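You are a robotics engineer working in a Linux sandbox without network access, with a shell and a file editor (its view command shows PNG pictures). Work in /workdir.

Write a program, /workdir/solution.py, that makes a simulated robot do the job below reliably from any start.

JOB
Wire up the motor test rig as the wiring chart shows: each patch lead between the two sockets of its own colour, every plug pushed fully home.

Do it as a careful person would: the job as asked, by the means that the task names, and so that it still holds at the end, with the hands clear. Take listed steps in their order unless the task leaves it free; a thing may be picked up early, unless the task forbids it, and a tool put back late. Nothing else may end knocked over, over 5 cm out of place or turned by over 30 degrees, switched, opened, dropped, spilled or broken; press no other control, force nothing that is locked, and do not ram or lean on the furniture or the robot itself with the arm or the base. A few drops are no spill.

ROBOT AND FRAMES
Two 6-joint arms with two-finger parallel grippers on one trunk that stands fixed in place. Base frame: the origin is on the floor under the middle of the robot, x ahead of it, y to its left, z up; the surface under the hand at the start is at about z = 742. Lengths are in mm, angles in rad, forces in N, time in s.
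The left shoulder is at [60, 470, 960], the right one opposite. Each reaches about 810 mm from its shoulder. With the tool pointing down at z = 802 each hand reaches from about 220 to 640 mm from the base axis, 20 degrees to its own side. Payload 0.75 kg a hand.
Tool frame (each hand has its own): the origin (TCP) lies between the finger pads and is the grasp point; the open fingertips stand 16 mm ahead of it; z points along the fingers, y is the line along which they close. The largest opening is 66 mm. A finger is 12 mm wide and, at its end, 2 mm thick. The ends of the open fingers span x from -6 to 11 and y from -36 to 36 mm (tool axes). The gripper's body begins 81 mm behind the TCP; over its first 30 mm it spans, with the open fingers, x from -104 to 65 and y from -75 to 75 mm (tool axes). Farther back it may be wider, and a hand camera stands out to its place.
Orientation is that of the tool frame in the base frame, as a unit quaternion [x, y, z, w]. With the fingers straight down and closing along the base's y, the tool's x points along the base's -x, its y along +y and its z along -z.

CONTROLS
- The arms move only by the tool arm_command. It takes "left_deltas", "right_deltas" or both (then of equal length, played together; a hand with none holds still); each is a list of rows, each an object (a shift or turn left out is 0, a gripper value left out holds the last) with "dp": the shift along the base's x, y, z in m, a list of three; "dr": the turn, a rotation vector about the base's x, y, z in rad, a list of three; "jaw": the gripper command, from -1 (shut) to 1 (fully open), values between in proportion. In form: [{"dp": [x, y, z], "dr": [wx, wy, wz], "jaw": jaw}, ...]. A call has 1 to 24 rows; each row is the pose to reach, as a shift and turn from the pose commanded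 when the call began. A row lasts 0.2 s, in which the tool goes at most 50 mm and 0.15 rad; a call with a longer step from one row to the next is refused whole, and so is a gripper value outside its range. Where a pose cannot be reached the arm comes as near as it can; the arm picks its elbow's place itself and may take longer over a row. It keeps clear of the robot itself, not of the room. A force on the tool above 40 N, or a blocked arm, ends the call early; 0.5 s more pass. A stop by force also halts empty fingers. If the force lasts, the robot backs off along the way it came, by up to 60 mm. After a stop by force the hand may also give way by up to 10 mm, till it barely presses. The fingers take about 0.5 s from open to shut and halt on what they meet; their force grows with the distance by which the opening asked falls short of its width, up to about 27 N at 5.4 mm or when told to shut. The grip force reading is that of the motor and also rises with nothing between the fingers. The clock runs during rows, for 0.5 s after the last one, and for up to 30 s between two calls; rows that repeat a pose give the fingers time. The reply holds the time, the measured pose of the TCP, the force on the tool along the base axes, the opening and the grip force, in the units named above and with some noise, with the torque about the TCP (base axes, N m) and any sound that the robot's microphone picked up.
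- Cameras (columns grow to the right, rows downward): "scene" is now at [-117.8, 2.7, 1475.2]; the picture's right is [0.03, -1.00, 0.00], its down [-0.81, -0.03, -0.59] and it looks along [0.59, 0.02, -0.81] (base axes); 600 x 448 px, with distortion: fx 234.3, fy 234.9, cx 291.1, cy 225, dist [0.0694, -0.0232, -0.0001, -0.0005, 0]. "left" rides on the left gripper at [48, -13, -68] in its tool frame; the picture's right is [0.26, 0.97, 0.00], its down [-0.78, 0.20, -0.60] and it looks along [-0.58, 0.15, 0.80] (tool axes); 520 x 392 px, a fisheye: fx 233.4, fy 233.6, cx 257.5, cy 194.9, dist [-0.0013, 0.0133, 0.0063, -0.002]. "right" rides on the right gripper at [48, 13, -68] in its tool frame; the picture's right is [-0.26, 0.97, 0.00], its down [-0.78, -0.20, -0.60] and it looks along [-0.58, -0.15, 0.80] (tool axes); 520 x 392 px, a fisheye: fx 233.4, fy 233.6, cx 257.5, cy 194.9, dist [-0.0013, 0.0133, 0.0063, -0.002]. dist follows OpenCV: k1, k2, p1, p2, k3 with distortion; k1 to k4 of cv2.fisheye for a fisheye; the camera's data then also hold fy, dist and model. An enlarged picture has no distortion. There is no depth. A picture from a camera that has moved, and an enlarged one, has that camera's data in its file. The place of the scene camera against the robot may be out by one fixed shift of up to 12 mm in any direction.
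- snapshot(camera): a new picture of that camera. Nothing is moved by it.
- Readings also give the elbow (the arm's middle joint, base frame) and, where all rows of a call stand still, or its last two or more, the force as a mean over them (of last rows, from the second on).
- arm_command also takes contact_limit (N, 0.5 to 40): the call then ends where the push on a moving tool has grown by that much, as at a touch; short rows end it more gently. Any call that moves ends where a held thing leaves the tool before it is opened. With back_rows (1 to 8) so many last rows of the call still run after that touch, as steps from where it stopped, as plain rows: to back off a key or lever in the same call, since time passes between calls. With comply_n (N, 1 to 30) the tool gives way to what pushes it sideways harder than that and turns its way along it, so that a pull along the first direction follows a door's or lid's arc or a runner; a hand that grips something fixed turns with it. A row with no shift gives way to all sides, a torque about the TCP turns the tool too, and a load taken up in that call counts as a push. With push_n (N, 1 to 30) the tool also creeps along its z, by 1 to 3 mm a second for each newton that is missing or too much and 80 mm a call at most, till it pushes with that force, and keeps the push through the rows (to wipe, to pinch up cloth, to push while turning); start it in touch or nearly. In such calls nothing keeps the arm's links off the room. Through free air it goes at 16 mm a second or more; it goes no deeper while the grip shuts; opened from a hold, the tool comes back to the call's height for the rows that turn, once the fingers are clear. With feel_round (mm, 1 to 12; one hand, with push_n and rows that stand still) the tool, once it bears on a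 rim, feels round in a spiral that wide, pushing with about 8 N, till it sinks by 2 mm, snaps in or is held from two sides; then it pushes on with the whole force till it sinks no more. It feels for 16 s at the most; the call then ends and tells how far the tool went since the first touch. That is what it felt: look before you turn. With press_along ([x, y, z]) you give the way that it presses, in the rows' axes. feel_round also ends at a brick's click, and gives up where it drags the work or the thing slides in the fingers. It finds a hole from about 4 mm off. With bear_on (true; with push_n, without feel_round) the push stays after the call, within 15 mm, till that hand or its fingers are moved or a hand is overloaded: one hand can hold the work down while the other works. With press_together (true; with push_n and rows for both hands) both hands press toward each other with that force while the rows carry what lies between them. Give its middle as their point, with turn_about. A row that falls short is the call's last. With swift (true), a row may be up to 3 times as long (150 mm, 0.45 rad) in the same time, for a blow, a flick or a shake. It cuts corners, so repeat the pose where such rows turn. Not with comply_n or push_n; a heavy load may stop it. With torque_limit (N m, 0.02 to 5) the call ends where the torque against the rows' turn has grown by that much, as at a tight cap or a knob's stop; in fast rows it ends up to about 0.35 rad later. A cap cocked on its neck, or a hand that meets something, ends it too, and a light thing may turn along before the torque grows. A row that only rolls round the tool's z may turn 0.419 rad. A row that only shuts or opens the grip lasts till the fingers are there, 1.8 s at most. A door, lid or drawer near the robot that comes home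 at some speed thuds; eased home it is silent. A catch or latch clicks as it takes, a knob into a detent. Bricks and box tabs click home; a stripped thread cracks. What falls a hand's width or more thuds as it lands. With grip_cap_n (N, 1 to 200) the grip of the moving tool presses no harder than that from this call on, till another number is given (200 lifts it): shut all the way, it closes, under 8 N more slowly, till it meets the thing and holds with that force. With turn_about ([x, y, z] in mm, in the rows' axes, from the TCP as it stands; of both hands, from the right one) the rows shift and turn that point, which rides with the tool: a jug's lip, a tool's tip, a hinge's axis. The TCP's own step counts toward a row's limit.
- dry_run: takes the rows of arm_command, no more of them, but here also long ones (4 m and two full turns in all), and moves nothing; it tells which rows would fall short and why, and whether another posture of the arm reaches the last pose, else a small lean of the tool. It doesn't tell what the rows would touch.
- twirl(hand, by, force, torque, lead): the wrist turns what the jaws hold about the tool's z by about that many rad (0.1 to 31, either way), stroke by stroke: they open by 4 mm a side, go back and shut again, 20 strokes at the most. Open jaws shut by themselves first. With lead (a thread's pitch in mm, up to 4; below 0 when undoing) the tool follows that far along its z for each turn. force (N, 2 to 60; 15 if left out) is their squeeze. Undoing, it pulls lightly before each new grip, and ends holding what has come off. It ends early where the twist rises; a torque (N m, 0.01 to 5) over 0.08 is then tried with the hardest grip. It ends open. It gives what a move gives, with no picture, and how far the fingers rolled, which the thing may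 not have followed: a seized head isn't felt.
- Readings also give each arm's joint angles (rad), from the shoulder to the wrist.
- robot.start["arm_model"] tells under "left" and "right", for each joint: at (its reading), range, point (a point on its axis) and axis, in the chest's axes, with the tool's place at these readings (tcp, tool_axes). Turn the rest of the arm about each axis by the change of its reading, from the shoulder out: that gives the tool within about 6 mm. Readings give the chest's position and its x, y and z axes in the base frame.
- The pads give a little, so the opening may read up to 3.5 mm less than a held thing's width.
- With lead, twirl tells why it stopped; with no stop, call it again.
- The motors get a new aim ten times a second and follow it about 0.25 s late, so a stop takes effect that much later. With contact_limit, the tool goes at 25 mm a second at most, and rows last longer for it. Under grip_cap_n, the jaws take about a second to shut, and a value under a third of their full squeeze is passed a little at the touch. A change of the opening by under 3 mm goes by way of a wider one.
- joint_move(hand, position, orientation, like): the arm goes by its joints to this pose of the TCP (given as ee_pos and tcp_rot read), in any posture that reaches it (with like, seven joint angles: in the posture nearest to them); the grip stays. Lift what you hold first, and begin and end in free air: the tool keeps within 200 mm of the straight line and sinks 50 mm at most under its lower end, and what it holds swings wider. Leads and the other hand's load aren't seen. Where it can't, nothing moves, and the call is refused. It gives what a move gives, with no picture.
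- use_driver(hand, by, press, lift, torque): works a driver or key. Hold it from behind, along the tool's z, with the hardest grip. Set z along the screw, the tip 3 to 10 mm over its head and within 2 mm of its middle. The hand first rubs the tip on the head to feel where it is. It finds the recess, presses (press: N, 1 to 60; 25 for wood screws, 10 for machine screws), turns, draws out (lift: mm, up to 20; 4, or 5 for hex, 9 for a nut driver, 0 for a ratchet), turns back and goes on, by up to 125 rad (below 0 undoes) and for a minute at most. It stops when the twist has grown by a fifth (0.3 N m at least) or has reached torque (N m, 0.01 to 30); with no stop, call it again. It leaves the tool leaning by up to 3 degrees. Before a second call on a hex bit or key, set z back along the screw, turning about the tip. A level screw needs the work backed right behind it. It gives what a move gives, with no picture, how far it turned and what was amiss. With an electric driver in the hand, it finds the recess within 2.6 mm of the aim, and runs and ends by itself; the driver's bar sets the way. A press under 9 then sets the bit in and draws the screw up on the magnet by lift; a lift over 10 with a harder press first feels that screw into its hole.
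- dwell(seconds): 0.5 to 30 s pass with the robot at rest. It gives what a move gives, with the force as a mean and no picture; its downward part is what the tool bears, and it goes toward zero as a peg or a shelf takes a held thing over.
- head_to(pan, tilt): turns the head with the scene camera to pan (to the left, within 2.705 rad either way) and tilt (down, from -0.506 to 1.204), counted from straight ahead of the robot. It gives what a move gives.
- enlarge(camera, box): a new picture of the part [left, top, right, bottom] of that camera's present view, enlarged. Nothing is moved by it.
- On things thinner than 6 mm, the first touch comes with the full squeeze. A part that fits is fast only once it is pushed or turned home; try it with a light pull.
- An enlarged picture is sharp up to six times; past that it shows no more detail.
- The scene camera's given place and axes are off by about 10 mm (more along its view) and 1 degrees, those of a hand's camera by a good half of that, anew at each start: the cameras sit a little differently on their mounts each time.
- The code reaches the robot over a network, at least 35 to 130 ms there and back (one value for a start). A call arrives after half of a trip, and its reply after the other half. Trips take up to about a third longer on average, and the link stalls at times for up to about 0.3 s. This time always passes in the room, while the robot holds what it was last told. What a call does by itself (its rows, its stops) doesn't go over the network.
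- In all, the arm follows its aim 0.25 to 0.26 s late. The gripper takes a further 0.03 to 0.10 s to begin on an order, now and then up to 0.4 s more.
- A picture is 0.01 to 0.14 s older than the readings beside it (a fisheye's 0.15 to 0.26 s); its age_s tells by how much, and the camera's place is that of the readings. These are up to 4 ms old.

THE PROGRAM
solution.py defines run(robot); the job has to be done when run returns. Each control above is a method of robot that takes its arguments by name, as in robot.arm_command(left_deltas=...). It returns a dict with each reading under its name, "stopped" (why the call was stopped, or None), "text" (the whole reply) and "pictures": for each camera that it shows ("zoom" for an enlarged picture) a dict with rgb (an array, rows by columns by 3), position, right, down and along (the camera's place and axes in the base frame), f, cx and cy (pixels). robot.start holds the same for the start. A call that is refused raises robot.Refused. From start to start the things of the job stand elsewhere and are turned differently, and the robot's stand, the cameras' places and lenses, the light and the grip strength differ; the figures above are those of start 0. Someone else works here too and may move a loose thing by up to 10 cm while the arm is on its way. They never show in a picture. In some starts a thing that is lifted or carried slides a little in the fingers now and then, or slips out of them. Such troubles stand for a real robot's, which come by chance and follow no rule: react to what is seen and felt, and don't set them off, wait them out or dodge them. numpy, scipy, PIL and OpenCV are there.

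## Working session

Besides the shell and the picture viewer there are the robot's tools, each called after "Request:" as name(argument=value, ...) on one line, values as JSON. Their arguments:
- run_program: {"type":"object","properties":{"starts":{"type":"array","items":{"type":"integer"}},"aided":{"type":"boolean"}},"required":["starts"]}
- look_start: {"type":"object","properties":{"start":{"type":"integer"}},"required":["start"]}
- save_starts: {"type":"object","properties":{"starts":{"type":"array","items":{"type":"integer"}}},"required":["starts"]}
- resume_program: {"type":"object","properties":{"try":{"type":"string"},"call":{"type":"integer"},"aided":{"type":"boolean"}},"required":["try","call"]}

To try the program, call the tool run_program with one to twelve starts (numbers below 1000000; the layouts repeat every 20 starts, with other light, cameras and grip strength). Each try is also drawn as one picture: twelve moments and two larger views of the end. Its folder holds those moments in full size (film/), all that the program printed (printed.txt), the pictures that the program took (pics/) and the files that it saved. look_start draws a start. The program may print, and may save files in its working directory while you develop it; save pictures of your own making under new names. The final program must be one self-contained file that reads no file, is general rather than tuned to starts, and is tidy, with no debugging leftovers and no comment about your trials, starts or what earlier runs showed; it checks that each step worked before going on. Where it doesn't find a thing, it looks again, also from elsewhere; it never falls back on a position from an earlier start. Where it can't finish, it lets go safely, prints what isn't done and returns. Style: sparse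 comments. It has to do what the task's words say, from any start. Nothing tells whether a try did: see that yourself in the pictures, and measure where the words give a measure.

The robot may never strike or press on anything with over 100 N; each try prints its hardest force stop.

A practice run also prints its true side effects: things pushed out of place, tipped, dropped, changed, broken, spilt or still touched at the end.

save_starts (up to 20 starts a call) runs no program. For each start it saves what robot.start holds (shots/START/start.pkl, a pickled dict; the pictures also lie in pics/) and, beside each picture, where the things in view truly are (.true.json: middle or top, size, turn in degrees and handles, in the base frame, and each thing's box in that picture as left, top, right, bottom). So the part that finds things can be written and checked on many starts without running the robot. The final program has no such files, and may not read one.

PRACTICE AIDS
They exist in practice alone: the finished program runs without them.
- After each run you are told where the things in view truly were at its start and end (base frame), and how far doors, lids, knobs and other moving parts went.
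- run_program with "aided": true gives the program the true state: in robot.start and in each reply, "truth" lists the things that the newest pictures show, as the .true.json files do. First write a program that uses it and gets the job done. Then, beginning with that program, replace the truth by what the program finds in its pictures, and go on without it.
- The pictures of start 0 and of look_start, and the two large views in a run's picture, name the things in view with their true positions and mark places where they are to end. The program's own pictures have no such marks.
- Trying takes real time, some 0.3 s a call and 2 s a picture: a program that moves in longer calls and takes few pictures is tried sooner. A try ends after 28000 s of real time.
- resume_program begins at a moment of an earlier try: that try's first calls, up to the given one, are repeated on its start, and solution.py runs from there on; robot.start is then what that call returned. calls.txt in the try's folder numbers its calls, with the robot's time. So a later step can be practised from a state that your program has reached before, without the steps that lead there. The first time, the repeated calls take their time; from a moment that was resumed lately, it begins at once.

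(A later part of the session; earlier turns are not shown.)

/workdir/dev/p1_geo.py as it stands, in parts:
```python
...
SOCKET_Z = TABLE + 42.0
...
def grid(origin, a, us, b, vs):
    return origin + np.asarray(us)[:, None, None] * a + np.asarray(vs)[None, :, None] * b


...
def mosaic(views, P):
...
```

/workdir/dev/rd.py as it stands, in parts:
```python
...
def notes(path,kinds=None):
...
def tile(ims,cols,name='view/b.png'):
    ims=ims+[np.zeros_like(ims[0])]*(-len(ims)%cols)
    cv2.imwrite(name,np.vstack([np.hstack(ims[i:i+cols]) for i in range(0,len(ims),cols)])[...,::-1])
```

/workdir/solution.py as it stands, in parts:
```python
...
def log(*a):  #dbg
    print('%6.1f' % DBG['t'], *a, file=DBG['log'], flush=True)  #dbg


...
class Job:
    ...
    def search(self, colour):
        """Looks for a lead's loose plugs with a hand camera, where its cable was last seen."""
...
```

Request:
run_program(starts=[20,21,23,25])

```text
start 20: the program ran to its end; ended at 1005 s after 619 calls; force stops 1, the hardest at 41 N; side effects: none; picture: runs/014_start20/film.png
truly, at the start (base frame, mm): red patch lead middle [354.0, 150.0, 746.0]; red plug middle [465.0, 140.0, 748.0], turned -100.0 degrees; red plug middle [463.0, 117.0, 748.0], turned -102.0 degrees; black patch lead middle [308.0, 363.0, 744.0]; black plug middle [423.0, 370.0, 748.0], turned -97.0 degrees; black plug middle [417.0, 328.0, 748.0], turned -97.0 degrees; yellow patch lead middle [313.0, -54.0, 744.0]; yellow plug middle [422.0, -19.0, 748.0], turned -83.0 degrees; yellow plug middle [427.0, -61.0, 748.0], turned -83.0 degrees; green patch lead middle [333.0, 207.0, 745.0]; green plug middle [444.0, 245.0, 748.0], turned -80.0 degrees; green plug middle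 [441.0, 212.0, 748.0], turned -75.0 degrees; white patch lead middle [342.0, 52.0, 744.0]; white plug middle [456.0, 67.0, 748.0], turned -93.0 degrees; white plug middle [453.0, 25.0, 748.0], turned -93.0 degrees; blue patch lead middle [361.0, -247.0, 748.0]
truly, at the end (base frame, mm): red patch lead middle [412.0, 173.0, 769.0]; red plug middle [508.0, 70.0, 784.0], turned 90.0 degrees; red plug middle [508.0, 270.0, 784.0], turned 90.0 degrees; black patch lead middle [433.0, 140.0, 765.0]; black plug middle [508.0, 40.0, 784.0], turned -90.0 degrees; black plug middle [508.0, 240.0, 784.0], turned -90.0 degrees; yellow patch lead middle [403.0, 90.0, 766.0]; yellow plug middle [508.0, 155.0, 784.0], turned -90.0 degrees; yellow plug middle [508.0, 10.0, 784.0], turned -89.0 degrees; green patch lead middle [450.0, 87.0, 780.0]; green plug middle [508.0, -20.0, 784.0], turned -90.0 degrees; green plug middle [508.0, 185.0, 784.0], turned -90.0 degrees; white patch lead middle [405.0, 44.0, 769.0]; white plug middle [508.0, 125.0, 784.0], turned -90.0 degrees; white plug middle [508.0, -50.0, 784.0], turned -91.0 degrees; blue patch lead middle [404.0, -174.0, 765.0]
All nine leads are plugged in.

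start 21: the program ran to its end; ended at 1159 s after 693 calls; force stops 3, the hardest at 40 N; side effects: none; picture: runs/014_start21/film.png
truly, at the start (base frame, mm): red patch lead middle [336.0, 19.0, 744.0]; red plug middle [445.0, 53.0, 748.0], turned -84.0 degrees; red plug middle [450.0, 11.0, 748.0], turned -84.0 degrees; black patch lead middle [355.0, 227.0, 744.0]; black plug middle [454.0, 284.0, 748.0], turned -71.0 degrees; black plug middle [467.0, 244.0, 748.0], turned -71.0 degrees; yellow patch lead middle [298.0, -123.0, 744.0]; yellow plug middle [411.0, -113.0, 748.0], turned -96.0 degrees; yellow plug middle [407.0, -155.0, 748.0], turned -96.0 degrees; green patch lead middle [277.0, 162.0, 744.0]; green plug middle [390.0, 144.0, 748.0], turned -105.0 degrees; green plug middle [382.0, 133.0, 748.0], turned -97.0 degrees; white patch lead middle [324.0, -57.0, 744.0]; white plug middle [435.0, -29.0, 748.0], turned -87.0 degrees; white plug middle [438.0, -71.0, 748.0], turned -87.0 degrees; blue patch lead middle [309.0, -293.0, 744.0]
truly, at the end (base frame, mm): red patch lead middle [410.0, 76.0, 764.0]; red plug middle [508.0, 170.0, 784.0], turned -90.0 degrees; red plug middle [508.0, -30.0, 784.0], turned -90.0 degrees; black patch lead middle [417.0, 52.0, 767.0]; black plug middle [508.0, -60.0, 784.0], turned -90.0 degrees; black plug middle [508.0, 140.0, 784.0], turned -91.0 degrees; yellow patch lead middle [410.0, -35.0, 766.0]; yellow plug middle [508.0, 55.0, 784.0], turned -90.0 degrees; yellow plug middle [507.0, -90.0, 784.0], turned -90.0 degrees; green patch lead middle [418.0, -31.0, 776.0]; green plug middle [508.0, -120.0, 784.0], turned -89.0 degrees; green plug middle [508.0, 85.0,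 784.0], turned -90.0 degrees; white patch lead middle [438.0, -56.0, 771.0]; white plug middle [508.0, 25.0, 784.0], turned -90.0 degrees; white plug middle [508.0, -150.0, 784.0], turned -90.0 degrees; blue patch lead middle [404.0, -268.0, 763.0]
All nine leads are plugged in.

start 23: the program ran to its end; ended at 3779 s after 2457 calls; force stops 10, the hardest at 52 N; side effects: none; picture: runs/014_start23/film.png
truly, at the start (base frame, mm): red patch lead middle [269.0, 55.0, 744.0]; red plug middle [371.0, 107.0, 748.0], turned -74.0 degrees; red plug middle [383.0, 67.0, 748.0], turned -74.0 degrees; black patch lead middle [336.0, 223.0, 744.0]; black plug middle [431.0, 287.0, 748.0], turned -66.0 degrees; black plug middle [448.0, 248.0, 748.0], turned -66.0 degrees; yellow patch lead middle [321.0, -60.0, 744.0]; yellow plug middle [435.0, -65.0, 748.0], turned -103.0 degrees; yellow plug middle [425.0, -106.0, 748.0], turned -103.0 degrees; green patch lead middle [286.0, 186.0, 746.0]; green plug middle [401.0, 204.0, 748.0], turned -92.0 degrees; green plug middle [395.0, 162.0, 748.0], turned -89.0 degrees; white patch lead middle [350.0, 17.0, 744.0]; white plug middle [466.0, 19.0, 748.0], turned -116.0 degrees; white plug middle [448.0, -19.0, 748.0], turned -116.0 degrees; blue patch lead middle [277.0, -235.0, 744.0]
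truly, at the end (base frame, mm): red patch lead middle [410.0, 123.0, 766.0]; red plug middle [508.0, 220.0, 784.0], turned -90.0 degrees; red plug middle [508.0, 21.0, 784.0], turned -91.0 degrees; black patch lead middle [436.0, 104.0, 784.0]; black plug middle [508.0, -10.0, 784.0], turned -89.0 degrees; black plug middle [508.0, 190.0, 784.0], turned -90.0 degrees; yellow patch lead middle [403.0, 34.0, 765.0]; yellow plug middle [508.0, 105.0, 784.0], turned -90.0 degrees; yellow plug middle [508.0, -40.0, 784.0], turned -90.0 degrees; green patch lead middle [433.0, 32.0, 766.0]; green plug middle [508.0, -70.0, 784.0], turned -91.0 degrees; green plug middle [508.0, 135.0, 784.0], turned -89.0 degrees; white patch lead middle [456.0, 26.0, 783.0]; white plug middle [508.0, 75.0, 784.0], turned -90.0 degrees; white plug middle [508.0, -100.0, 784.0], turned -90.0 degrees; blue patch lead middle [424.0, -230.0, 760.0]
All nine leads are plugged in.

start 25: the program ran to its end; ended at 1287 s after 802 calls; force stops 41, the hardest at 51 N; side effects: none; picture: runs/014_start25/film.png
truly, at the start (base frame, mm): red patch lead middle [342.0, 259.0, 744.0]; red plug middle [456.0, 265.0, 748.0], turned -98.0 degrees; red plug middle [451.0, 223.0, 748.0], turned -98.0 degrees; black patch lead middle [331.0, 488.0, 744.0]; black plug middle [436.0, 444.0, 748.0], turned -123.0 degrees; black plug middle [413.0, 408.0, 748.0], turned -123.0 degrees; yellow patch lead middle [361.0, 78.0, 744.0]; yellow plug middle [472.0, 105.0, 748.0], turned -87.0 degrees; yellow plug middle [474.0, 63.0, 748.0], turned -87.0 degrees; green patch lead middle [275.0, 344.0, 744.0]; green plug middle [390.0, 350.0, 748.0], turned -98.0 degrees; green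 plug middle [384.0, 308.0, 748.0], turned -98.0 degrees; white patch lead middle [283.0, 143.0, 744.0]; white plug middle [391.0, 179.0, 748.0], turned -82.0 degrees; white plug middle [397.0, 137.0, 748.0], turned -82.0 degrees; blue patch lead middle [283.0, -135.0, 744.0]
truly, at the end (base frame, mm): red patch lead middle [431.0, 234.0, 764.0]; red plug middle [508.0, 370.0, 784.0], turned -90.0 degrees; red plug middle [508.0, 170.0, 784.0], turned -90.0 degrees; black patch lead middle [433.0, 241.0, 772.0]; black plug middle [508.0, 340.0, 784.0], turned -90.0 degrees; black plug middle [508.0, 140.0, 784.0], turned -91.0 degrees; yellow patch lead middle [415.0, 183.0, 766.0]; yellow plug middle [508.0, 110.0, 784.0], turned -90.0 degrees; yellow plug middle [508.0, 255.0, 784.0], turned -90.0 degrees; green patch lead middle [415.0, 190.0, 766.0]; green plug middle [508.0, 285.0, 784.0], turned -90.0 degrees; green plug middle [508.0, 80.0, 784.0], turned -90.0 degrees; white patch lead middle [426.0, 171.0, 771.0]; white plug middle [507.0, 225.0, 784.0], turned -90.0 degrees; white plug middle [508.0, 50.0, 784.0], turned -90.0 degrees; blue patch lead middle [450.0, -110.0, 778.0]
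solution.py:540: RuntimeWarning: invalid value encountered in arccos
  P.append(points(s, r, angle + side * np.arccos(r / np.hypot(*eye[1:]))))
All nine leads are plugged in.
```

```bash
cd /workdir && cp solution.py dev/old/solution_014.py && cat > dev/f2.py <<'E'
import sys,re
# compact step summary; f2.py [-a] runs... (only troubled steps unless -a)
def nums(s): return [float(x) for x in re.findall(r'-?\d+\.?\d*',s)]
ALL='-a' in sys.argv
for p in [a for a in sys.argv[1:] if a!='-a']:
    steps=[]; out=None
    for l in open(p+'/log.txt'):
        w=l.split()
        if '== way' in l:
            steps.append(w[0]+' '+w[3]+' '+('L' if 'left' in l else 'R')+re.search(r'to (\d+)',l).group(1)+' t'+w[-1]+' c'+w[5]+' (%.0f %.0f %.0f)'%tuple(nums(l.split('cost')[1])[1:4]))
        elif '== tug' in l or '== again' in l: steps.append(' '.join(w)[:90])
        elif not steps: continue
        elif ' hover ' in l: n=nums(l.split('share')[1]); steps[-1]+=' hv%.2f'%n[0]+(' h%.0f'%n[1] if n[1]>4.5 else '')
        elif ' down miss' in l: steps[-1]+=' tz%.1f'%nums(l.split('tip z')[1])[0]
        elif ' shut ' in l: g=nums(l.split('shut')[1])[0]; steps[-1]+='' if 9.5<g<10.5 else ' GAP%.1f'%g
        elif ' held share' in l:
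            n=nums(l.split('share')[1]); steps[-1]+=' |%.2f'%n[0]+(' x%+.0f z%+.0f p%+.0f'%(n[1],n[3],n[5]) if max(abs(n[1]),abs(n[3]),abs(n[5]))>3.5 else '')
        elif ' socket None' in l: steps[-1]+=' NOSOCK'
        elif ' press 0 ' in l:
            n=nums(l.split('press')[1]); steps[-1]+=(' OK%.0f'%n[2] if 'SNAP' in l else ' d%.0f(%.0f %.0f)'%tuple(n[2:5]))
        elif 'STOP' in l: steps[-1]+=' STOP:'+('slip' if 'left the tool' in l else 'force' if 'force' in l else 'blocked')
        elif w[1] in ('lost','no','put','tug','tugged','search','UNWIND','FOUND','CAME'): steps[-1]+=' ['+' '.join(w[1:])[:34]+']'
    clean=[s for s in steps if s.count('|')==1 and ' OK' in s and 'STOP' not in s and '[' not in s]
    print(p,len(steps),'steps,',len(clean),'clean')
    for s in steps:
        if ALL or s not in clean: print('  ',s[:330])
E
python3 dev/f2.py runs/014_start20 runs/014_start21 runs/014_start25
```

```text
runs/014_start20 32 steps, 15 clean
   88.8 green L8 t30 c2.1 (457 251 11) hv0.97 tz0.5 |0.98 d3(-1 -1) |0.93 STOP:blocked OK16 [search red 379.44465209255384 88.8]
   142.9 == tug red [347.41 85.85 747.6 ] [-49.75 120.1 -0. ] left tz1.5 [tug grip 0.8 tip z 2.4] [search red 366.9487580717756 85.22]
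   168.6 == tug red [360.12 84.51 747.6 ] [-91.92 91.92 -0. ] left tz0.2 [tug grip 1.8 tip z 0.5] [tugged 1.8 [-91.76 90.69 5.06] [ 1]
   448.0 orange R12 t22 c5.5 (454 -152 15) hv0.67 tz-0.5 [no seat] [put down (array([ 365. , -101.27])]
   539.3 white L4 t30 c3.6 (451 62 -1) hv0.72 h6 tz7.5 GAP1.3
   556.8 == tug red [347.44 123.18 747.6 ] [-49.75 120.1 -0. ] left tz-0.0 [tug grip 2.1 tip z 0.3] [tugged 1.9 [-49.07 119.06 5.9 ] [ ]
   609.9 red L5 t30 c3.2 (426 73 -15) hv0.59 h6 tz6.4 [no seat] [put down (array([365. , 178.73]), ] STOP:slip
   662.8 orange R12 t30 c3.4 (357 -83 19) hv0.97 tz-1.5 |1.00 OK15 [search orange 349.74043155343446 -]
   701.7 == tug orange [ 327.27 -196.6 747.6 ] [ 26.79 -64.67 -0. ] right tz-1.6 [tug grip 1.3 tip z -0.6] [tugged 1.3 [ 25.48 -64.06 3.79] [ ]
   723.2 orange R15 t15 c4.0 (397 -117 58) hv1.00 tz0.2 |0.80 x-1 z-0 p+5 [no seat] [put down (array([ 330. , -321.27])]
   750.1 == tug orange [ 292.47 -278.87 747.6 ] [ 0. 130. -0.] right tz-1.1 [tug grip 1.8 tip z -0.4] [tugged 1.6 [ 1.25 129.93 4.14] [-2]
   805.2 white L4 t30 c2.1 (447 35 -14) hv0.84 tz0.2 |0.83 OK16 [search white 387.6825980474153 48.]
   847.1 == tug white [359.86 71.29 747.6 ] [-91.92 91.92 -0. ] left tz-1.2 [tug grip 2.1 tip z -1.2] STOP:force [tugged 1.9 [-26.55 56.77 46.74] [ ]
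   901.1 == again 3 3.1949447237682875 0.0 left tz37.0 d16(-0 1)
   926.8 == again 1 0.26177244665711896 0.2050195783824557 left tz37.9 d19(-0 2)
   951.0 == again 7 2.0815206586082127 0.7265935340791354 left tz37.0 STOP:blocked STOP:blocked d16(-0 1)
   977.5 == again 8 2.9768516306397714 0.617391215632612 right tz37.2 GAP10.6 STOP:blocked STOP:blocked d16(-0 2)
runs/014_start21 29 steps, 13 clean
   58.3 white R9 t30 c0.5 (436 -82 3) hv0.88 tz0.4 |0.40 d-0(2 -0) |0.57 NOSOCK d-2(-2 0) |0.53 OK14
   187.5 black L6 t30 c3.2 (454 272 34) hv0.73 tz0.5 |0.86 STOP:blocked STOP:blocked d16(-1 2) STOP:force STOP:force STOP:force [lost 10.0] [put down (array([400. , -68.35]), ]
   272.1 blue R10 t38 c1.1 (420 -286 -2) hv0.95 tz1.0 |1.00 d-1(1 -2) |1.00 OK14
   351.8 purple R13 t38 c2.3 (402 -365 -9) hv0.89 tz0.6 |0.93 d-0(0 0) |0.93 OK16
   529.0 red L5 t30 c6.7 (449 0 -31) hv0.97 tz1.5 |0.74 x+3 z-1 p+4 NOSOCK d-2(1 -5) |0.76 d-4(-3 -3) |0.69 NOSOCK d-1(-1 -2) |0.85 x-2 z-1 p+6 NOSOCK [no seat] [put down (array([330. , -8.35]), n]
   636.4 orange R12 t22 c3.4 (418 -208 -3) hv0.97 tz-0.1 [no seat] [put down (array([ 400. , -288.35])]
   691.3 orange R12 t15 c7.2 (408 -245 60) hv0.97 tz-1.0 |0.88 d1(0 -1) |0.92 OK16
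   771.6 yellow L3 t38 c3.0 (462 -112 -30) hv0.86 tz4.7 |0.93 x-2 z-4 p+15 |0.88 NOSOCK d-3(1 -1) |0.79 x+0 z+1 p-4 NOSOCK d-2(-2 -1) |0.87 x-1 z-1 p+4 OK16 [search green 231.06061226486068 18]
   843.6 == tug green [231.06 183.08 747.6 ] [120.1 -49.75 -0. ] left tz-2.1 [tug grip 1.9 tip z -2.2] [tugged 1.9 [119.51 -47.09 1.82] [-]
   874.9 green L2 t45 c1.9 (491 104 3) hv0.96
   887.2 == tug green [433.64 77.29 747.6 ] [-91.92 91.92 -0. ] left tz-0.3 [tug grip 2.2 tip z -0.4] [tugged 1.9 [-90.06 87.61 7.43] [ 2] [CAME OUT 0 0] [CAME OUT 1 0]
   947.0 black L1 t30 c0.7 (322 194 68) hv0.70 tz-1.2 |0.59 x+7 z+1 p-1 d2(-0 -1) |0.77 x-1 z-1 p+4 OK17
   997.1 green L2 t30 c0.9 (382 153 9) hv0.95 tz-0.9 |0.93 NOSOCK d1(-3 0) |0.98 OK16
   1042.5 green L8 t30 c10.9 (393 186 60) hv0.97 tz-0.6 [no seat] [put down (array([330. , -8.35]), n]
   1104.2 == again 4 0.6583802992064989 0.44296877091233 left tz37.4 STOP:blocked d20(-1 4)
   1132.3 == again 6 0.8276017749784614 0.0 right tz37.7 STOP:blocked d19(1 3)
runs/014_start25 34 steps, 15 clean
   88.7 white L9 t22 c2.0 (391 124 -41) hv0.72 h6 tz4.1 [no seat] [put down (array([330. , 141.5]), n]
   113.0 white L9 t15 c2.4 (332 135 -54) hv0.67 h7 tz3.8 GAP10.6 [no seat] [put down (array([365. , 141.5]), n]
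   137.3 == tug white [326.9 174.92 747.6 ] [-64.67 26.79 -0. ] left tz-2.3 [tug grip 2.2 tip z -2.3] [tugged 2.2 [-64.52 25.46 3.94] [ 2]
   157.4 white L9 t15 c2.7 (305 138 -59) hv0.72 h7 tz3.9 [no seat] [put down (array([365. , 141.5]), n] STOP:slip
   176.6 green L2 t8 c2.3 (374 350 -8) hv0.97 h6 tz3.8 |0.90 x+3 z-2 p-8 d-1(1 -2) |0.84 OK17
   219.6 green L8 t38 c2.0 (398 285 4) hv0.84 tz9.7 GAP0.0 [search red 371.6614395235764 255.6]
   244.0 red L5 t22 c1.6 (435 222 -8) hv0.92 tz2.0 [no seat] [put down (array([365. , 161.5]), n]
   266.7 green L8 t22 c6.1 (431 251 -15) hv0.89 tz7.6 GAP0.0
   283.2 red L5 t30 c2.2 (362 159 -13) hv0.97 tz-1.3 |0.95 OK16 [search red 384.3462380994439 226.6]
   322.4 red L0 t15 c6.9 (452 233 2) hv0.60 h5 tz3.8 |0.73 x+5 z-2 p-5 d23(-1 3) |0.69 x-10 z-0 p+3 d18(0 2) |0.71 x-4 z-2 p+1 NOSOCK [no seat] [put down (array([400. , 381.5]), n]
   419.1 == tug green [389.65 261.71 747.6 ] [-120.1 -49.75 -0. ] left tz-0.6 [tug grip 2.4 tip z -0.6] STOP:blocked [tugged 2.4 [-53.62 -26.14 27.14] []
   438.2 green L8 t15 c4.2 (399 200 -35) hv0.65 tz-1.3 |0.78 NOSOCK STOP:blocked STOP:force STOP:force STOP:force STOP:force STOP:force STOP:force STOP:force d17(37 -13) |0.29 NOSOCK STOP:blocked STOP:force STOP:force STOP:force STOP:force STOP:force d18(34 -8) |0.35 NOSOCK STOP:force STOP:force STOP:force STOP:force STOP:force STO
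   635.4 red L0 t15 c4.7 (415 305 -7) hv0.87 tz-1.6 GAP10.6 [no seat] [put down (array([365. , 361.5]), n]
   656.8 red L0 t8 c3.0 (361 364 7) hv0.85 tz-1.1 GAP10.6 |0.80 STOP:force d15(-0 -0) STOP:slip [lost 0.0] [FOUND IN 0 0.9761904761904762]
   793.9 blue R10 t22 c2.3 (381 -55 52) hv1.00 tz1.1 |0.94 STOP:blocked OK15
   998.9 == tug orange [401.7 -57.42 747.6 ] [-92.39 -38.27 -0. ] right tz0.7 [tug grip 1.9 tip z 0.7] [tugged 1.9 [-71.84 -41.24 13.26] []
   1206.9 == again 0 3 0.6 left tz37.0 OK17
   1228.3 == again 5 1.6878781903891422 0.0 left tz36.0 GAP10.6 d18(-0 1)
   1256.7 == again 10 1.294506892942536 0.8331678568577103 right tz38.4 STOP:blocked STOP:blocked d23(-0 7)
```

```bash
cd /workdir && python3 dev/f2.py runs/014_start23 | cut -c1-260; cat > dev/v4.py <<'E'
import sys; sys.path.insert(0,'dev')
from rd import *
# last look of each run
ims=[]
for run in sys.argv[1:]:
    last=None
    for k,t,d in notes(run,('look',)): last=t,d
    t,d=last; mid=d['S'][:,1].mean()
    P=grid(np.array([d['S'][0,0]+20,mid+340,SOCKET_Z]),-X,np.arange(0,240,0.6),-Y,np.arange(0,680,0.6))
    im=np.clip(255*(mosaic(d['views'],P)[0]/255)**0.8,0,255).astype(np.uint8).copy()
    cv2.putText(im,'%s t=%.0f'%(run[5:],t),(5,390),0,0.6,(255,0,255),1,cv2.LINE_AA)
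    ims.append(im); print(run,' '.join('%d:%.1f'%(k,s[-1]) for k,s in sorted(d['stands'].items()) if s))
tile(ims,1)
E
python3 dev/v4.py runs/014_start2*
```

```text
runs/014_start23 56 steps, 9 clean
   59.6 white L4 t30 c0.5 (472 29 -26) hv0.91 tz1.2 |0.69 x-1 z+0 p-9 |0.62 OK16
   96.7 white L9 t30 c10.7 (460 -11 -46) hv0.72 h6 tz4.8 [no seat] [put down (array([365. , 1.54]), np]
   253.8 black L6 t30 c1.9 (438 296 31) hv0.85 tz0.4 |0.88 STOP:blocked STOP:blocked d17(-0 1) STOP:force STOP:force |0.89 x-0 z-1 p+13 NOSOCK |0.75 STOP:blocked OK20 [search red 227.6958878285232 70.58]
   315.7 == tug red [239.41 73.16 747.6 ] [120.1 49.75 -0. ] left tz0.8 [tug grip 1.8 tip z 0.8] [tugged 1.8 [116.44 51.23 0.92] [-6]
   375.6 blue R14 t30 c1.1 (397 -263 -55) hv1.00 tz3.2 |0.93 d0(2 -2) |0.97 NOSOCK d-1(-0 -2) |1.00 NOSOCK d-1(0 -1) |1.00 NOSOCK d-2(-1 -1) |1.00 d-1(1 -2) |1.00 d-1(1 -0) |1.00 d-1(1 -1) |1.00 NOSOCK d-1(0 -2) |1.00 d-1(2 -2) [put down (array([ 330. , -278.4
   506.4 blue R14 t30 c1.5 (327 -297 -59) hv0.97 h6 tz6.0 GAP10.8 |0.98 NOSOCK d-1(1 -0) |0.98 d0(-0 -2) |0.97 NOSOCK d0(0 -1) |0.97 d0(2 -2) |0.97 d0(1 -0) |0.97 d1(0 -2) |1.00 d0(1 -1) |1.00 d0(-0 -1) |1.00 NOSOCK d0(0 -1) [put down (array([ 400. , -278.46])
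   636.3 == tug blue [ 350.09 -252.89 747.6 ] [-70.71 70.71 -0. ] right tz7.2 [tug grip 1.8 tip z 7.5] [tugged 1.8 [-48.98 43.57 8.15] [ 3]
   659.1 blue R14 t30 c1.3 (321 -254 -50) hv0.98 h6 tz7.5 GAP10.5 |0.95 d-0(-1 -1) |1.00 NOSOCK d0(2 -1) |1.00 d0(1 -2) |1.00 d0(1 -1) |1.00 d-0(-0 -2) |1.00 d0(-0 -1) |0.97 d1(1 -3) |0.97 d1(0 -2) |1.00 d1(1 -1) [put down (array([ 400. , -278.46])] STOP:force
   789.1 purple R13 t30 c2.8 (385 -312 2) hv0.98 h6 tz5.1 |0.92 x+7 z+1 p-4 NOSOCK d0(2 -1) |0.95 d0(0 -0) |1.00 NOSOCK d0(-0 -0) |1.00 NOSOCK d1(0 0) |1.00 NOSOCK d1(-1 -2) |1.00 NOSOCK OK17
   879.0 purple R17 t15 c2.1 (392 -360 -63) hv0.88 tz3.3 |0.91 d1(1 -1) |0.98 NOSOCK d1(1 -2) |0.94 NOSOCK d1(-0 -1) |0.92 NOSOCK d1(1 -2) |0.90 NOSOCK d1(1 -1) |0.92 NOSOCK d2(-0 -1) |0.90 NOSOCK d2(1 -2) |0.92 NOSOCK d2(0 -1) |0.88 NOSOCK d2(0 0) [put down (
   1009.5 purple R17 t15 c2.1 (407 -335 -52) hv0.82 tz3.5 |0.96 d1(1 -1) |0.98 d2(1 -2) |0.94 NOSOCK d2(1 -2) |0.91 NOSOCK d1(-0 -1) |0.91 NOSOCK d2(1 -1) |0.90 NOSOCK d1(1 -1) |0.91 NOSOCK d2(0 -2) |0.89 NOSOCK d2(-0 -1) |0.92 NOSOCK d2(1 -0) [put down (array
   1138.9 == tug purple [ 370.65 -288.47 747.6 ] [-91.92 91.92 -0. ] right tz5.3 [tug grip 0.0 tip z 6.8]
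   1157.5 purple R17 t15 c2.1 (403 -338 -56) hv0.90 tz3.4 |0.96 NOSOCK d1(0 -1) |0.98 d1(1 -1) |0.94 d2(-0 -1) |0.92 d2(1 -2) |0.90 NOSOCK d2(1 -1) |0.92 NOSOCK d2(-1 -2) |0.92 NOSOCK d2(0 -2) |0.92 NOSOCK d2(0 -1) |0.92 NOSOCK d2(0 -1) [put down (array([ 400.
   1287.7 brown R16 t8 c2.8 (445 -399 16) hv0.85 tz2.3 |0.90 x+5 z-1 p-0 NOSOCK d2(1 -0) |0.90 d2(1 -2) |0.88 NOSOCK d2(1 -2) |0.92 NOSOCK d2(0 -1) |0.88 d3(0 -1) |0.90 NOSOCK d2(0 -1) |0.90 NOSOCK d3(-0 -2) |0.90 NOSOCK d2(-0 -1) |0.90 NOSOCK d3(0 -2) [put do
   1414.2 brown R16 t8 c3.3 (436 -432 12) hv0.85 tz2.0 |0.94 x+5 z-1 p+2 d2(-0 -3) |0.88 d2(-0 -2) |0.92 d2(-0 -1) |0.88 NOSOCK d2(-0 -2) |0.88 NOSOCK d3(1 -1) |0.90 NOSOCK d2(0 -1) |0.92 d2(0 -2) |0.90 NOSOCK d2(0 -1) |0.92 NOSOCK d2(-0 -0) [put down (array([
   1573.5 brown R16 t15 c1.8 (384 -361 -73) hv0.82 tz2.6 |0.85 NOSOCK d0(0 -2) |0.89 NOSOCK d1(-1 0) |0.94 NOSOCK d1(0 -1) |0.92 d1(1 -1) |0.92 d1(1 -0) |0.90 d1(0 -1) |0.90 d1(0 -2) |0.88 d1(0 -1) |0.88 NOSOCK d1(-2 -1) [put down (array([ 400. , -238.46])]
   1704.7 brown R16 t15 c2.0 (402 -257 -29) hv0.80 tz3.5 GAP10.5 |0.87 x+1 z-0 p+5 NOSOCK d0(-0 -0) |0.96 NOSOCK d1(-0 -1) |1.00 NOSOCK d1(-0 -0) |0.96 NOSOCK OK17
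   1772.9 red L0 t30 c2.0 (472 51 -23) hv0.66 tz8.6 GAP2.7 [search red 401.2409472032027 52.56]
   1798.9 == tug red [364.07 61.05 747.6 ] [-91.92 91.92 -0. ] left tz-0.1 [tug grip 2.1 tip z -0.2] [tugged 2.1 [-86.93 91.8 6.39] [ 5.]
   1818.2 red L0 t22 c2.1 (407 83 -36) hv0.67 h6 tz4.1 [no seat] [put down (array([330. , 221.54]), ] STOP:force
   1841.7 orange R12 t30 c4.5 (412 -184 -5) hv0.72 h6 tz5.5 GAP11.4 |0.60 x+6 z+1 p-5 NOSOCK d1(2 -2) |0.80 x+1 z+1 p-8 d0(2 -1) |0.83 NOSOCK d2(2 -1) |0.90 NOSOCK d1(1 -0) |0.93 NOSOCK d2(1 -1) |0.93 NOSOCK d2(1 -1) |0.93 NOSOCK d2(1 -0) |0.93 NOSOCK d2(2 0) 
   2009.2 orange R15 t15 c3.2 (349 -314 -44) hv0.98 tz2.1 |0.93 x+1 z-1 p+5 NOSOCK d0(1 -0) |1.00 NOSOCK d1(1 -1) |0.98 NOSOCK d1(2 -2) |0.98 d1(1 -1) |1.00 NOSOCK d1(1 -1) |0.94 NOSOCK d1(0 -1) |0.94 NOSOCK d1(-0 -1) |0.91 NOSOCK d0(-0 -2) |0.94 d1(0 -2) [put
   2138.1 orange R15 t15 c3.1 (333 -299 -35) hv0.98 tz2.1 GAP10.5 |0.98 x+2 z-1 p+4 d-0(2 0) |1.00 NOSOCK d1(0 -1) |0.96 NOSOCK d1(-1 -1) |0.92 NOSOCK d1(1 -1) |0.92 NOSOCK d2(-1 -1) |0.92 d1(0 -1) |0.94 NOSOCK d1(-1 -1) |0.94 d2(0 -1) |0.92 NOSOCK d1(1 -1) [p
   2266.7 == tug orange [ 302.7 -246.04 747.6 ] [ 0. 130. -0.] right tz1.0 [tug grip 2.1 tip z 1.1] STOP:force [tugged 1.8 [-1.95 38.02 1.43] [-0.]
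   2286.9 orange R15 t15 c3.3 (316 -264 -59) hv0.94 tz2.4 GAP10.5 |0.93 x-0 z-1 p+4 NOSOCK d0(0 -2) |0.96 NOSOCK d1(-0 -2) |0.96 d1(0 -1) |0.89 NOSOCK d2(1 -1) |0.98 NOSOCK d2(-0 -1) |0.98 NOSOCK d1(0 -0) |0.96 NOSOCK d1(0 -0) |0.98 NOSOCK d2(2 -1) |0.98 NOSOC
   2416.4 yellow R7 t30 c1.5 (431 -97 -13) hv1.00 tz5.1 |0.95 NOSOCK d-0(2 -0) |0.95 NOSOCK d0(1 -0) |0.95 NOSOCK d0(1 -0) |0.93 NOSOCK OK16
   2484.2 == tug yellow [434.93 -17.22 747.6 ] [-120.1 49.75 -0. ] left tz0.2 [tug grip 2.1 tip z 0.2] [tugged 2.1 [-83.24 49.64 24.99] [ ] STOP:force [CAME OUT 9 0] [search white 463.0866248364536 -56]
   2520.1 == tug white [420.02 -35.39 747.6 ] [-92.39 38.27 -0. ] left tz0.1 [tug grip 1.5 tip z 0.7] STOP:force [tugged 1.5 [ 0.88 21.77 45.25] [ 7] [FOUND IN 9 1.0]
   2539.2 yellow L3 t30 c6.2 (436 61 27) hv0.48
   2549.8 == tug yellow [341.2 -15.81 747.6 ] [ -0. -70. -0.] left tz3.3 [tug grip 0.0 tip z 4.0] [search yellow 344.62210073684275 5]
   2582.1 yellow L3 t15 c4.4 (425 60 27) hv0.65 tz2.2 GAP10.8 |0.00 d-8(-1 -1) |0.08 x-7 z+4 p-6 d-8(-2 -2) |0.28 x+10 z+3 p-13 NOSOCK d-8(-2 -1) |0.37 x+7 z-1 p+15 NOSOCK d-8(-0 -0) |0.77 x+8 z+6 p-3 d0(-2 -0) |0.56 OK18
   2672.0 blue R14 t15 c1.4 (437 -275 -5) hv0.90 tz2.6 STOP:slip [lost 0.0]
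   2690.2 orange R15 t15 c3.2 (370 -306 -35) hv0.97 tz1.7 |1.00 NOSOCK d-0(1 -1) |0.96 NOSOCK d1(-1 -2) |0.96 NOSOCK d1(-0 -1) |0.98 NOSOCK d1(0 -1) |0.98 NOSOCK d1(1 -2) |1.00 NOSOCK d1(0 0) |1.00 d1(-0 -1) |0.96 NOSOCK d1(0 -1) |0.94 NOSOCK d1(1 0) [put down
   2820.7 == tug orange [ 313.46 -268.05 747.6 ] [-49.75 120.1 -0. ] right tz0.4 [tug grip 1.8 tip z 1.0] [tugged 1.8 [-50.58 118. 4.68] [-1.]
   2841.6 purple R17 t15 c2.2 (411 -368 -81) hv0.98 tz1.9 |0.89 NOSOCK d0(1 -0) |0.98 NOSOCK d1(-2 -2) |0.96 NOSOCK d1(1 -1) |0.91 NOSOCK d1(1 -1) |0.89 NOSOCK d1(1 -0) |0.94 NOSOCK d1(-0 -0) |0.92 NOSOCK d1(0 -1) |0.91 NOSOCK OK17
   2958.5 == tug blue [ 375.17 -226.92 747.6 ] [-91.92 91.92 -0. ] right tz5.8 [tug grip 0.0 tip z 6.6]
   2977.8 blue R14 t30 c1.1 (428 -265 -18) hv0.96 tz3.9 |0.93 d1(-1 -2) |0.98 d2(-0 -1) |0.98 NOSOCK d1(-1 -1) |1.00 NOSOCK d2(0 -1) |0.98 NOSOCK d2(0 -1) |1.00 d2(2 -2) |1.00 d2(1 -1) |1.00 d3(-0 -1) |1.00 NOSOCK d2(0 -0) [put down (array([ 330. , -278.46])]
   3107.8 blue R14 t30 c2.0 (347 -316 -27) hv0.00
   3116.7 == tug blue [ 327.21 -284.43 747.6 ] [26.79 64.67 -0. ] right tz4.3 [tug grip 3.6 tip z 5.1] [tugged 3.6 [28.17 55.95 5.8 ] [ -8]
   3139.5 blue R14 t38 c4.8 (375 -267 -2) hv0.92 h10 tz10.9 |1.00 x+8 z-1 p-6 d1(-1 -2) |0.98 d0(0 -2) |1.00 NOSOCK d1(1 -1) |1.00 NOSOCK d1(1 0) |0.98 NOSOCK d1(1 -1) |1.00 NOSOCK d1(0 -1) |1.00 NOSOCK d1(-1 -2) |1.00 NOSOCK d1(1 -2) |1.00 NOSOCK d1(0 -1) [pu
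   3275.9 orange R15 t15 c6.0 (401 -305 -16) hv0.23 h25
   3282.7 orange R15 t15 c8.7 (414 -307 -16) hv0.72 tz5.1 |0.79 x+4 z-2 p+6 NOSOCK d-1(-0 -1) |0.82 NOSOCK d0(-0 -1) |0.88 NOSOCK d0(0 -2) |0.86 NOSOCK OK16
   3347.9 blue R14 t30 c1.3 (390 -336 -70) hv1.00 tz5.8 |0.85 NOSOCK d2(-0 -1) |0.90 NOSOCK d2(1 -1) |0.88 d2(1 -1) |0.74 d2(1 -0) |0.71 d2(0 -1) |0.69 d2(0 -2) |0.70 d2(0 -2) |0.69 d2(1 -2) |0.69 NOSOCK d2(0 -1) [put down (array([ 330. , -278.46])] [CAME OUT 
   3481.1 orange R15 t8 c4.4 (426 -299 36) hv0.91 h9 tz6.7 GAP10.5 |0.98 x+8 z+3 p-8 d1(1 -0) |0.95 NOSOCK d1(-1 -1) |0.96 NOSOCK d2(0 1) |0.98 NOSOCK d1(-0 -1) |0.98 NOSOCK d2(0 -1) |1.00 d1(0 -1) |0.96 d2(-0 -1) |0.96 OK17 [no tug blue]
   3593.8 blue R14 t15 c1.3 (324 -308 -51) hv0.92 tz5.5 |0.90 NOSOCK d-1(0 -2) |0.92 NOSOCK d-0(1 -1) |0.94 NOSOCK d0(2 -1) |0.96 NOSOCK OK16
   3729.1 == again 6 2.8989317850680436 0.4912092461226166 right tz37.2 GAP10.5 STOP:blocked STOP:blocked d15(4 2)
   3754.5 == again 9 3 0.0 right tz36.1 STOP:blocked d18(3 1)
runs/014_start20 0:0.6 2:0.9 3:0.6 4:0.3 5:0.5 6:0.2 7:0.6 8:1.1 9:0.3 10:1.8 11:0.2 12:0.1 13:0.4 14:1.0 15:-0.3 16:-0.1 17:0.4
runs/014_start21 0:-0.2 1:-0.2 2:0.2 3:-0.5 4:-0.5 5:0.6 6:-0.6 7:0.4 8:0.2 9:-0.3 10:0.7 11:0.4 12:-0.2 13:-0.1 14:1.0 15:-0.2 16:0.3 17:0.3
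runs/014_start23 0:0.6 1:0.2 2:0.8 3:-0.2 4:0.3 5:0.3 6:-0.8 7:0.6 8:1.4 9:-0.3 10:1.2 11:0.6 12:0.4 13:0.7 14:0.3 15:-0.1 16:0.4 17:0.3
runs/014_start25 0:0.4 1:0.1 2:0.5 3:0.2 4:0.1 5:-0.1 6:-0.9 7:-0.2 8:0.1 9:-0.8 10:-0.2 11:-0.2 12:-0.6 13:-0.1 14:1.2 15:-1.1 16:-0.2 17:-0.1
```

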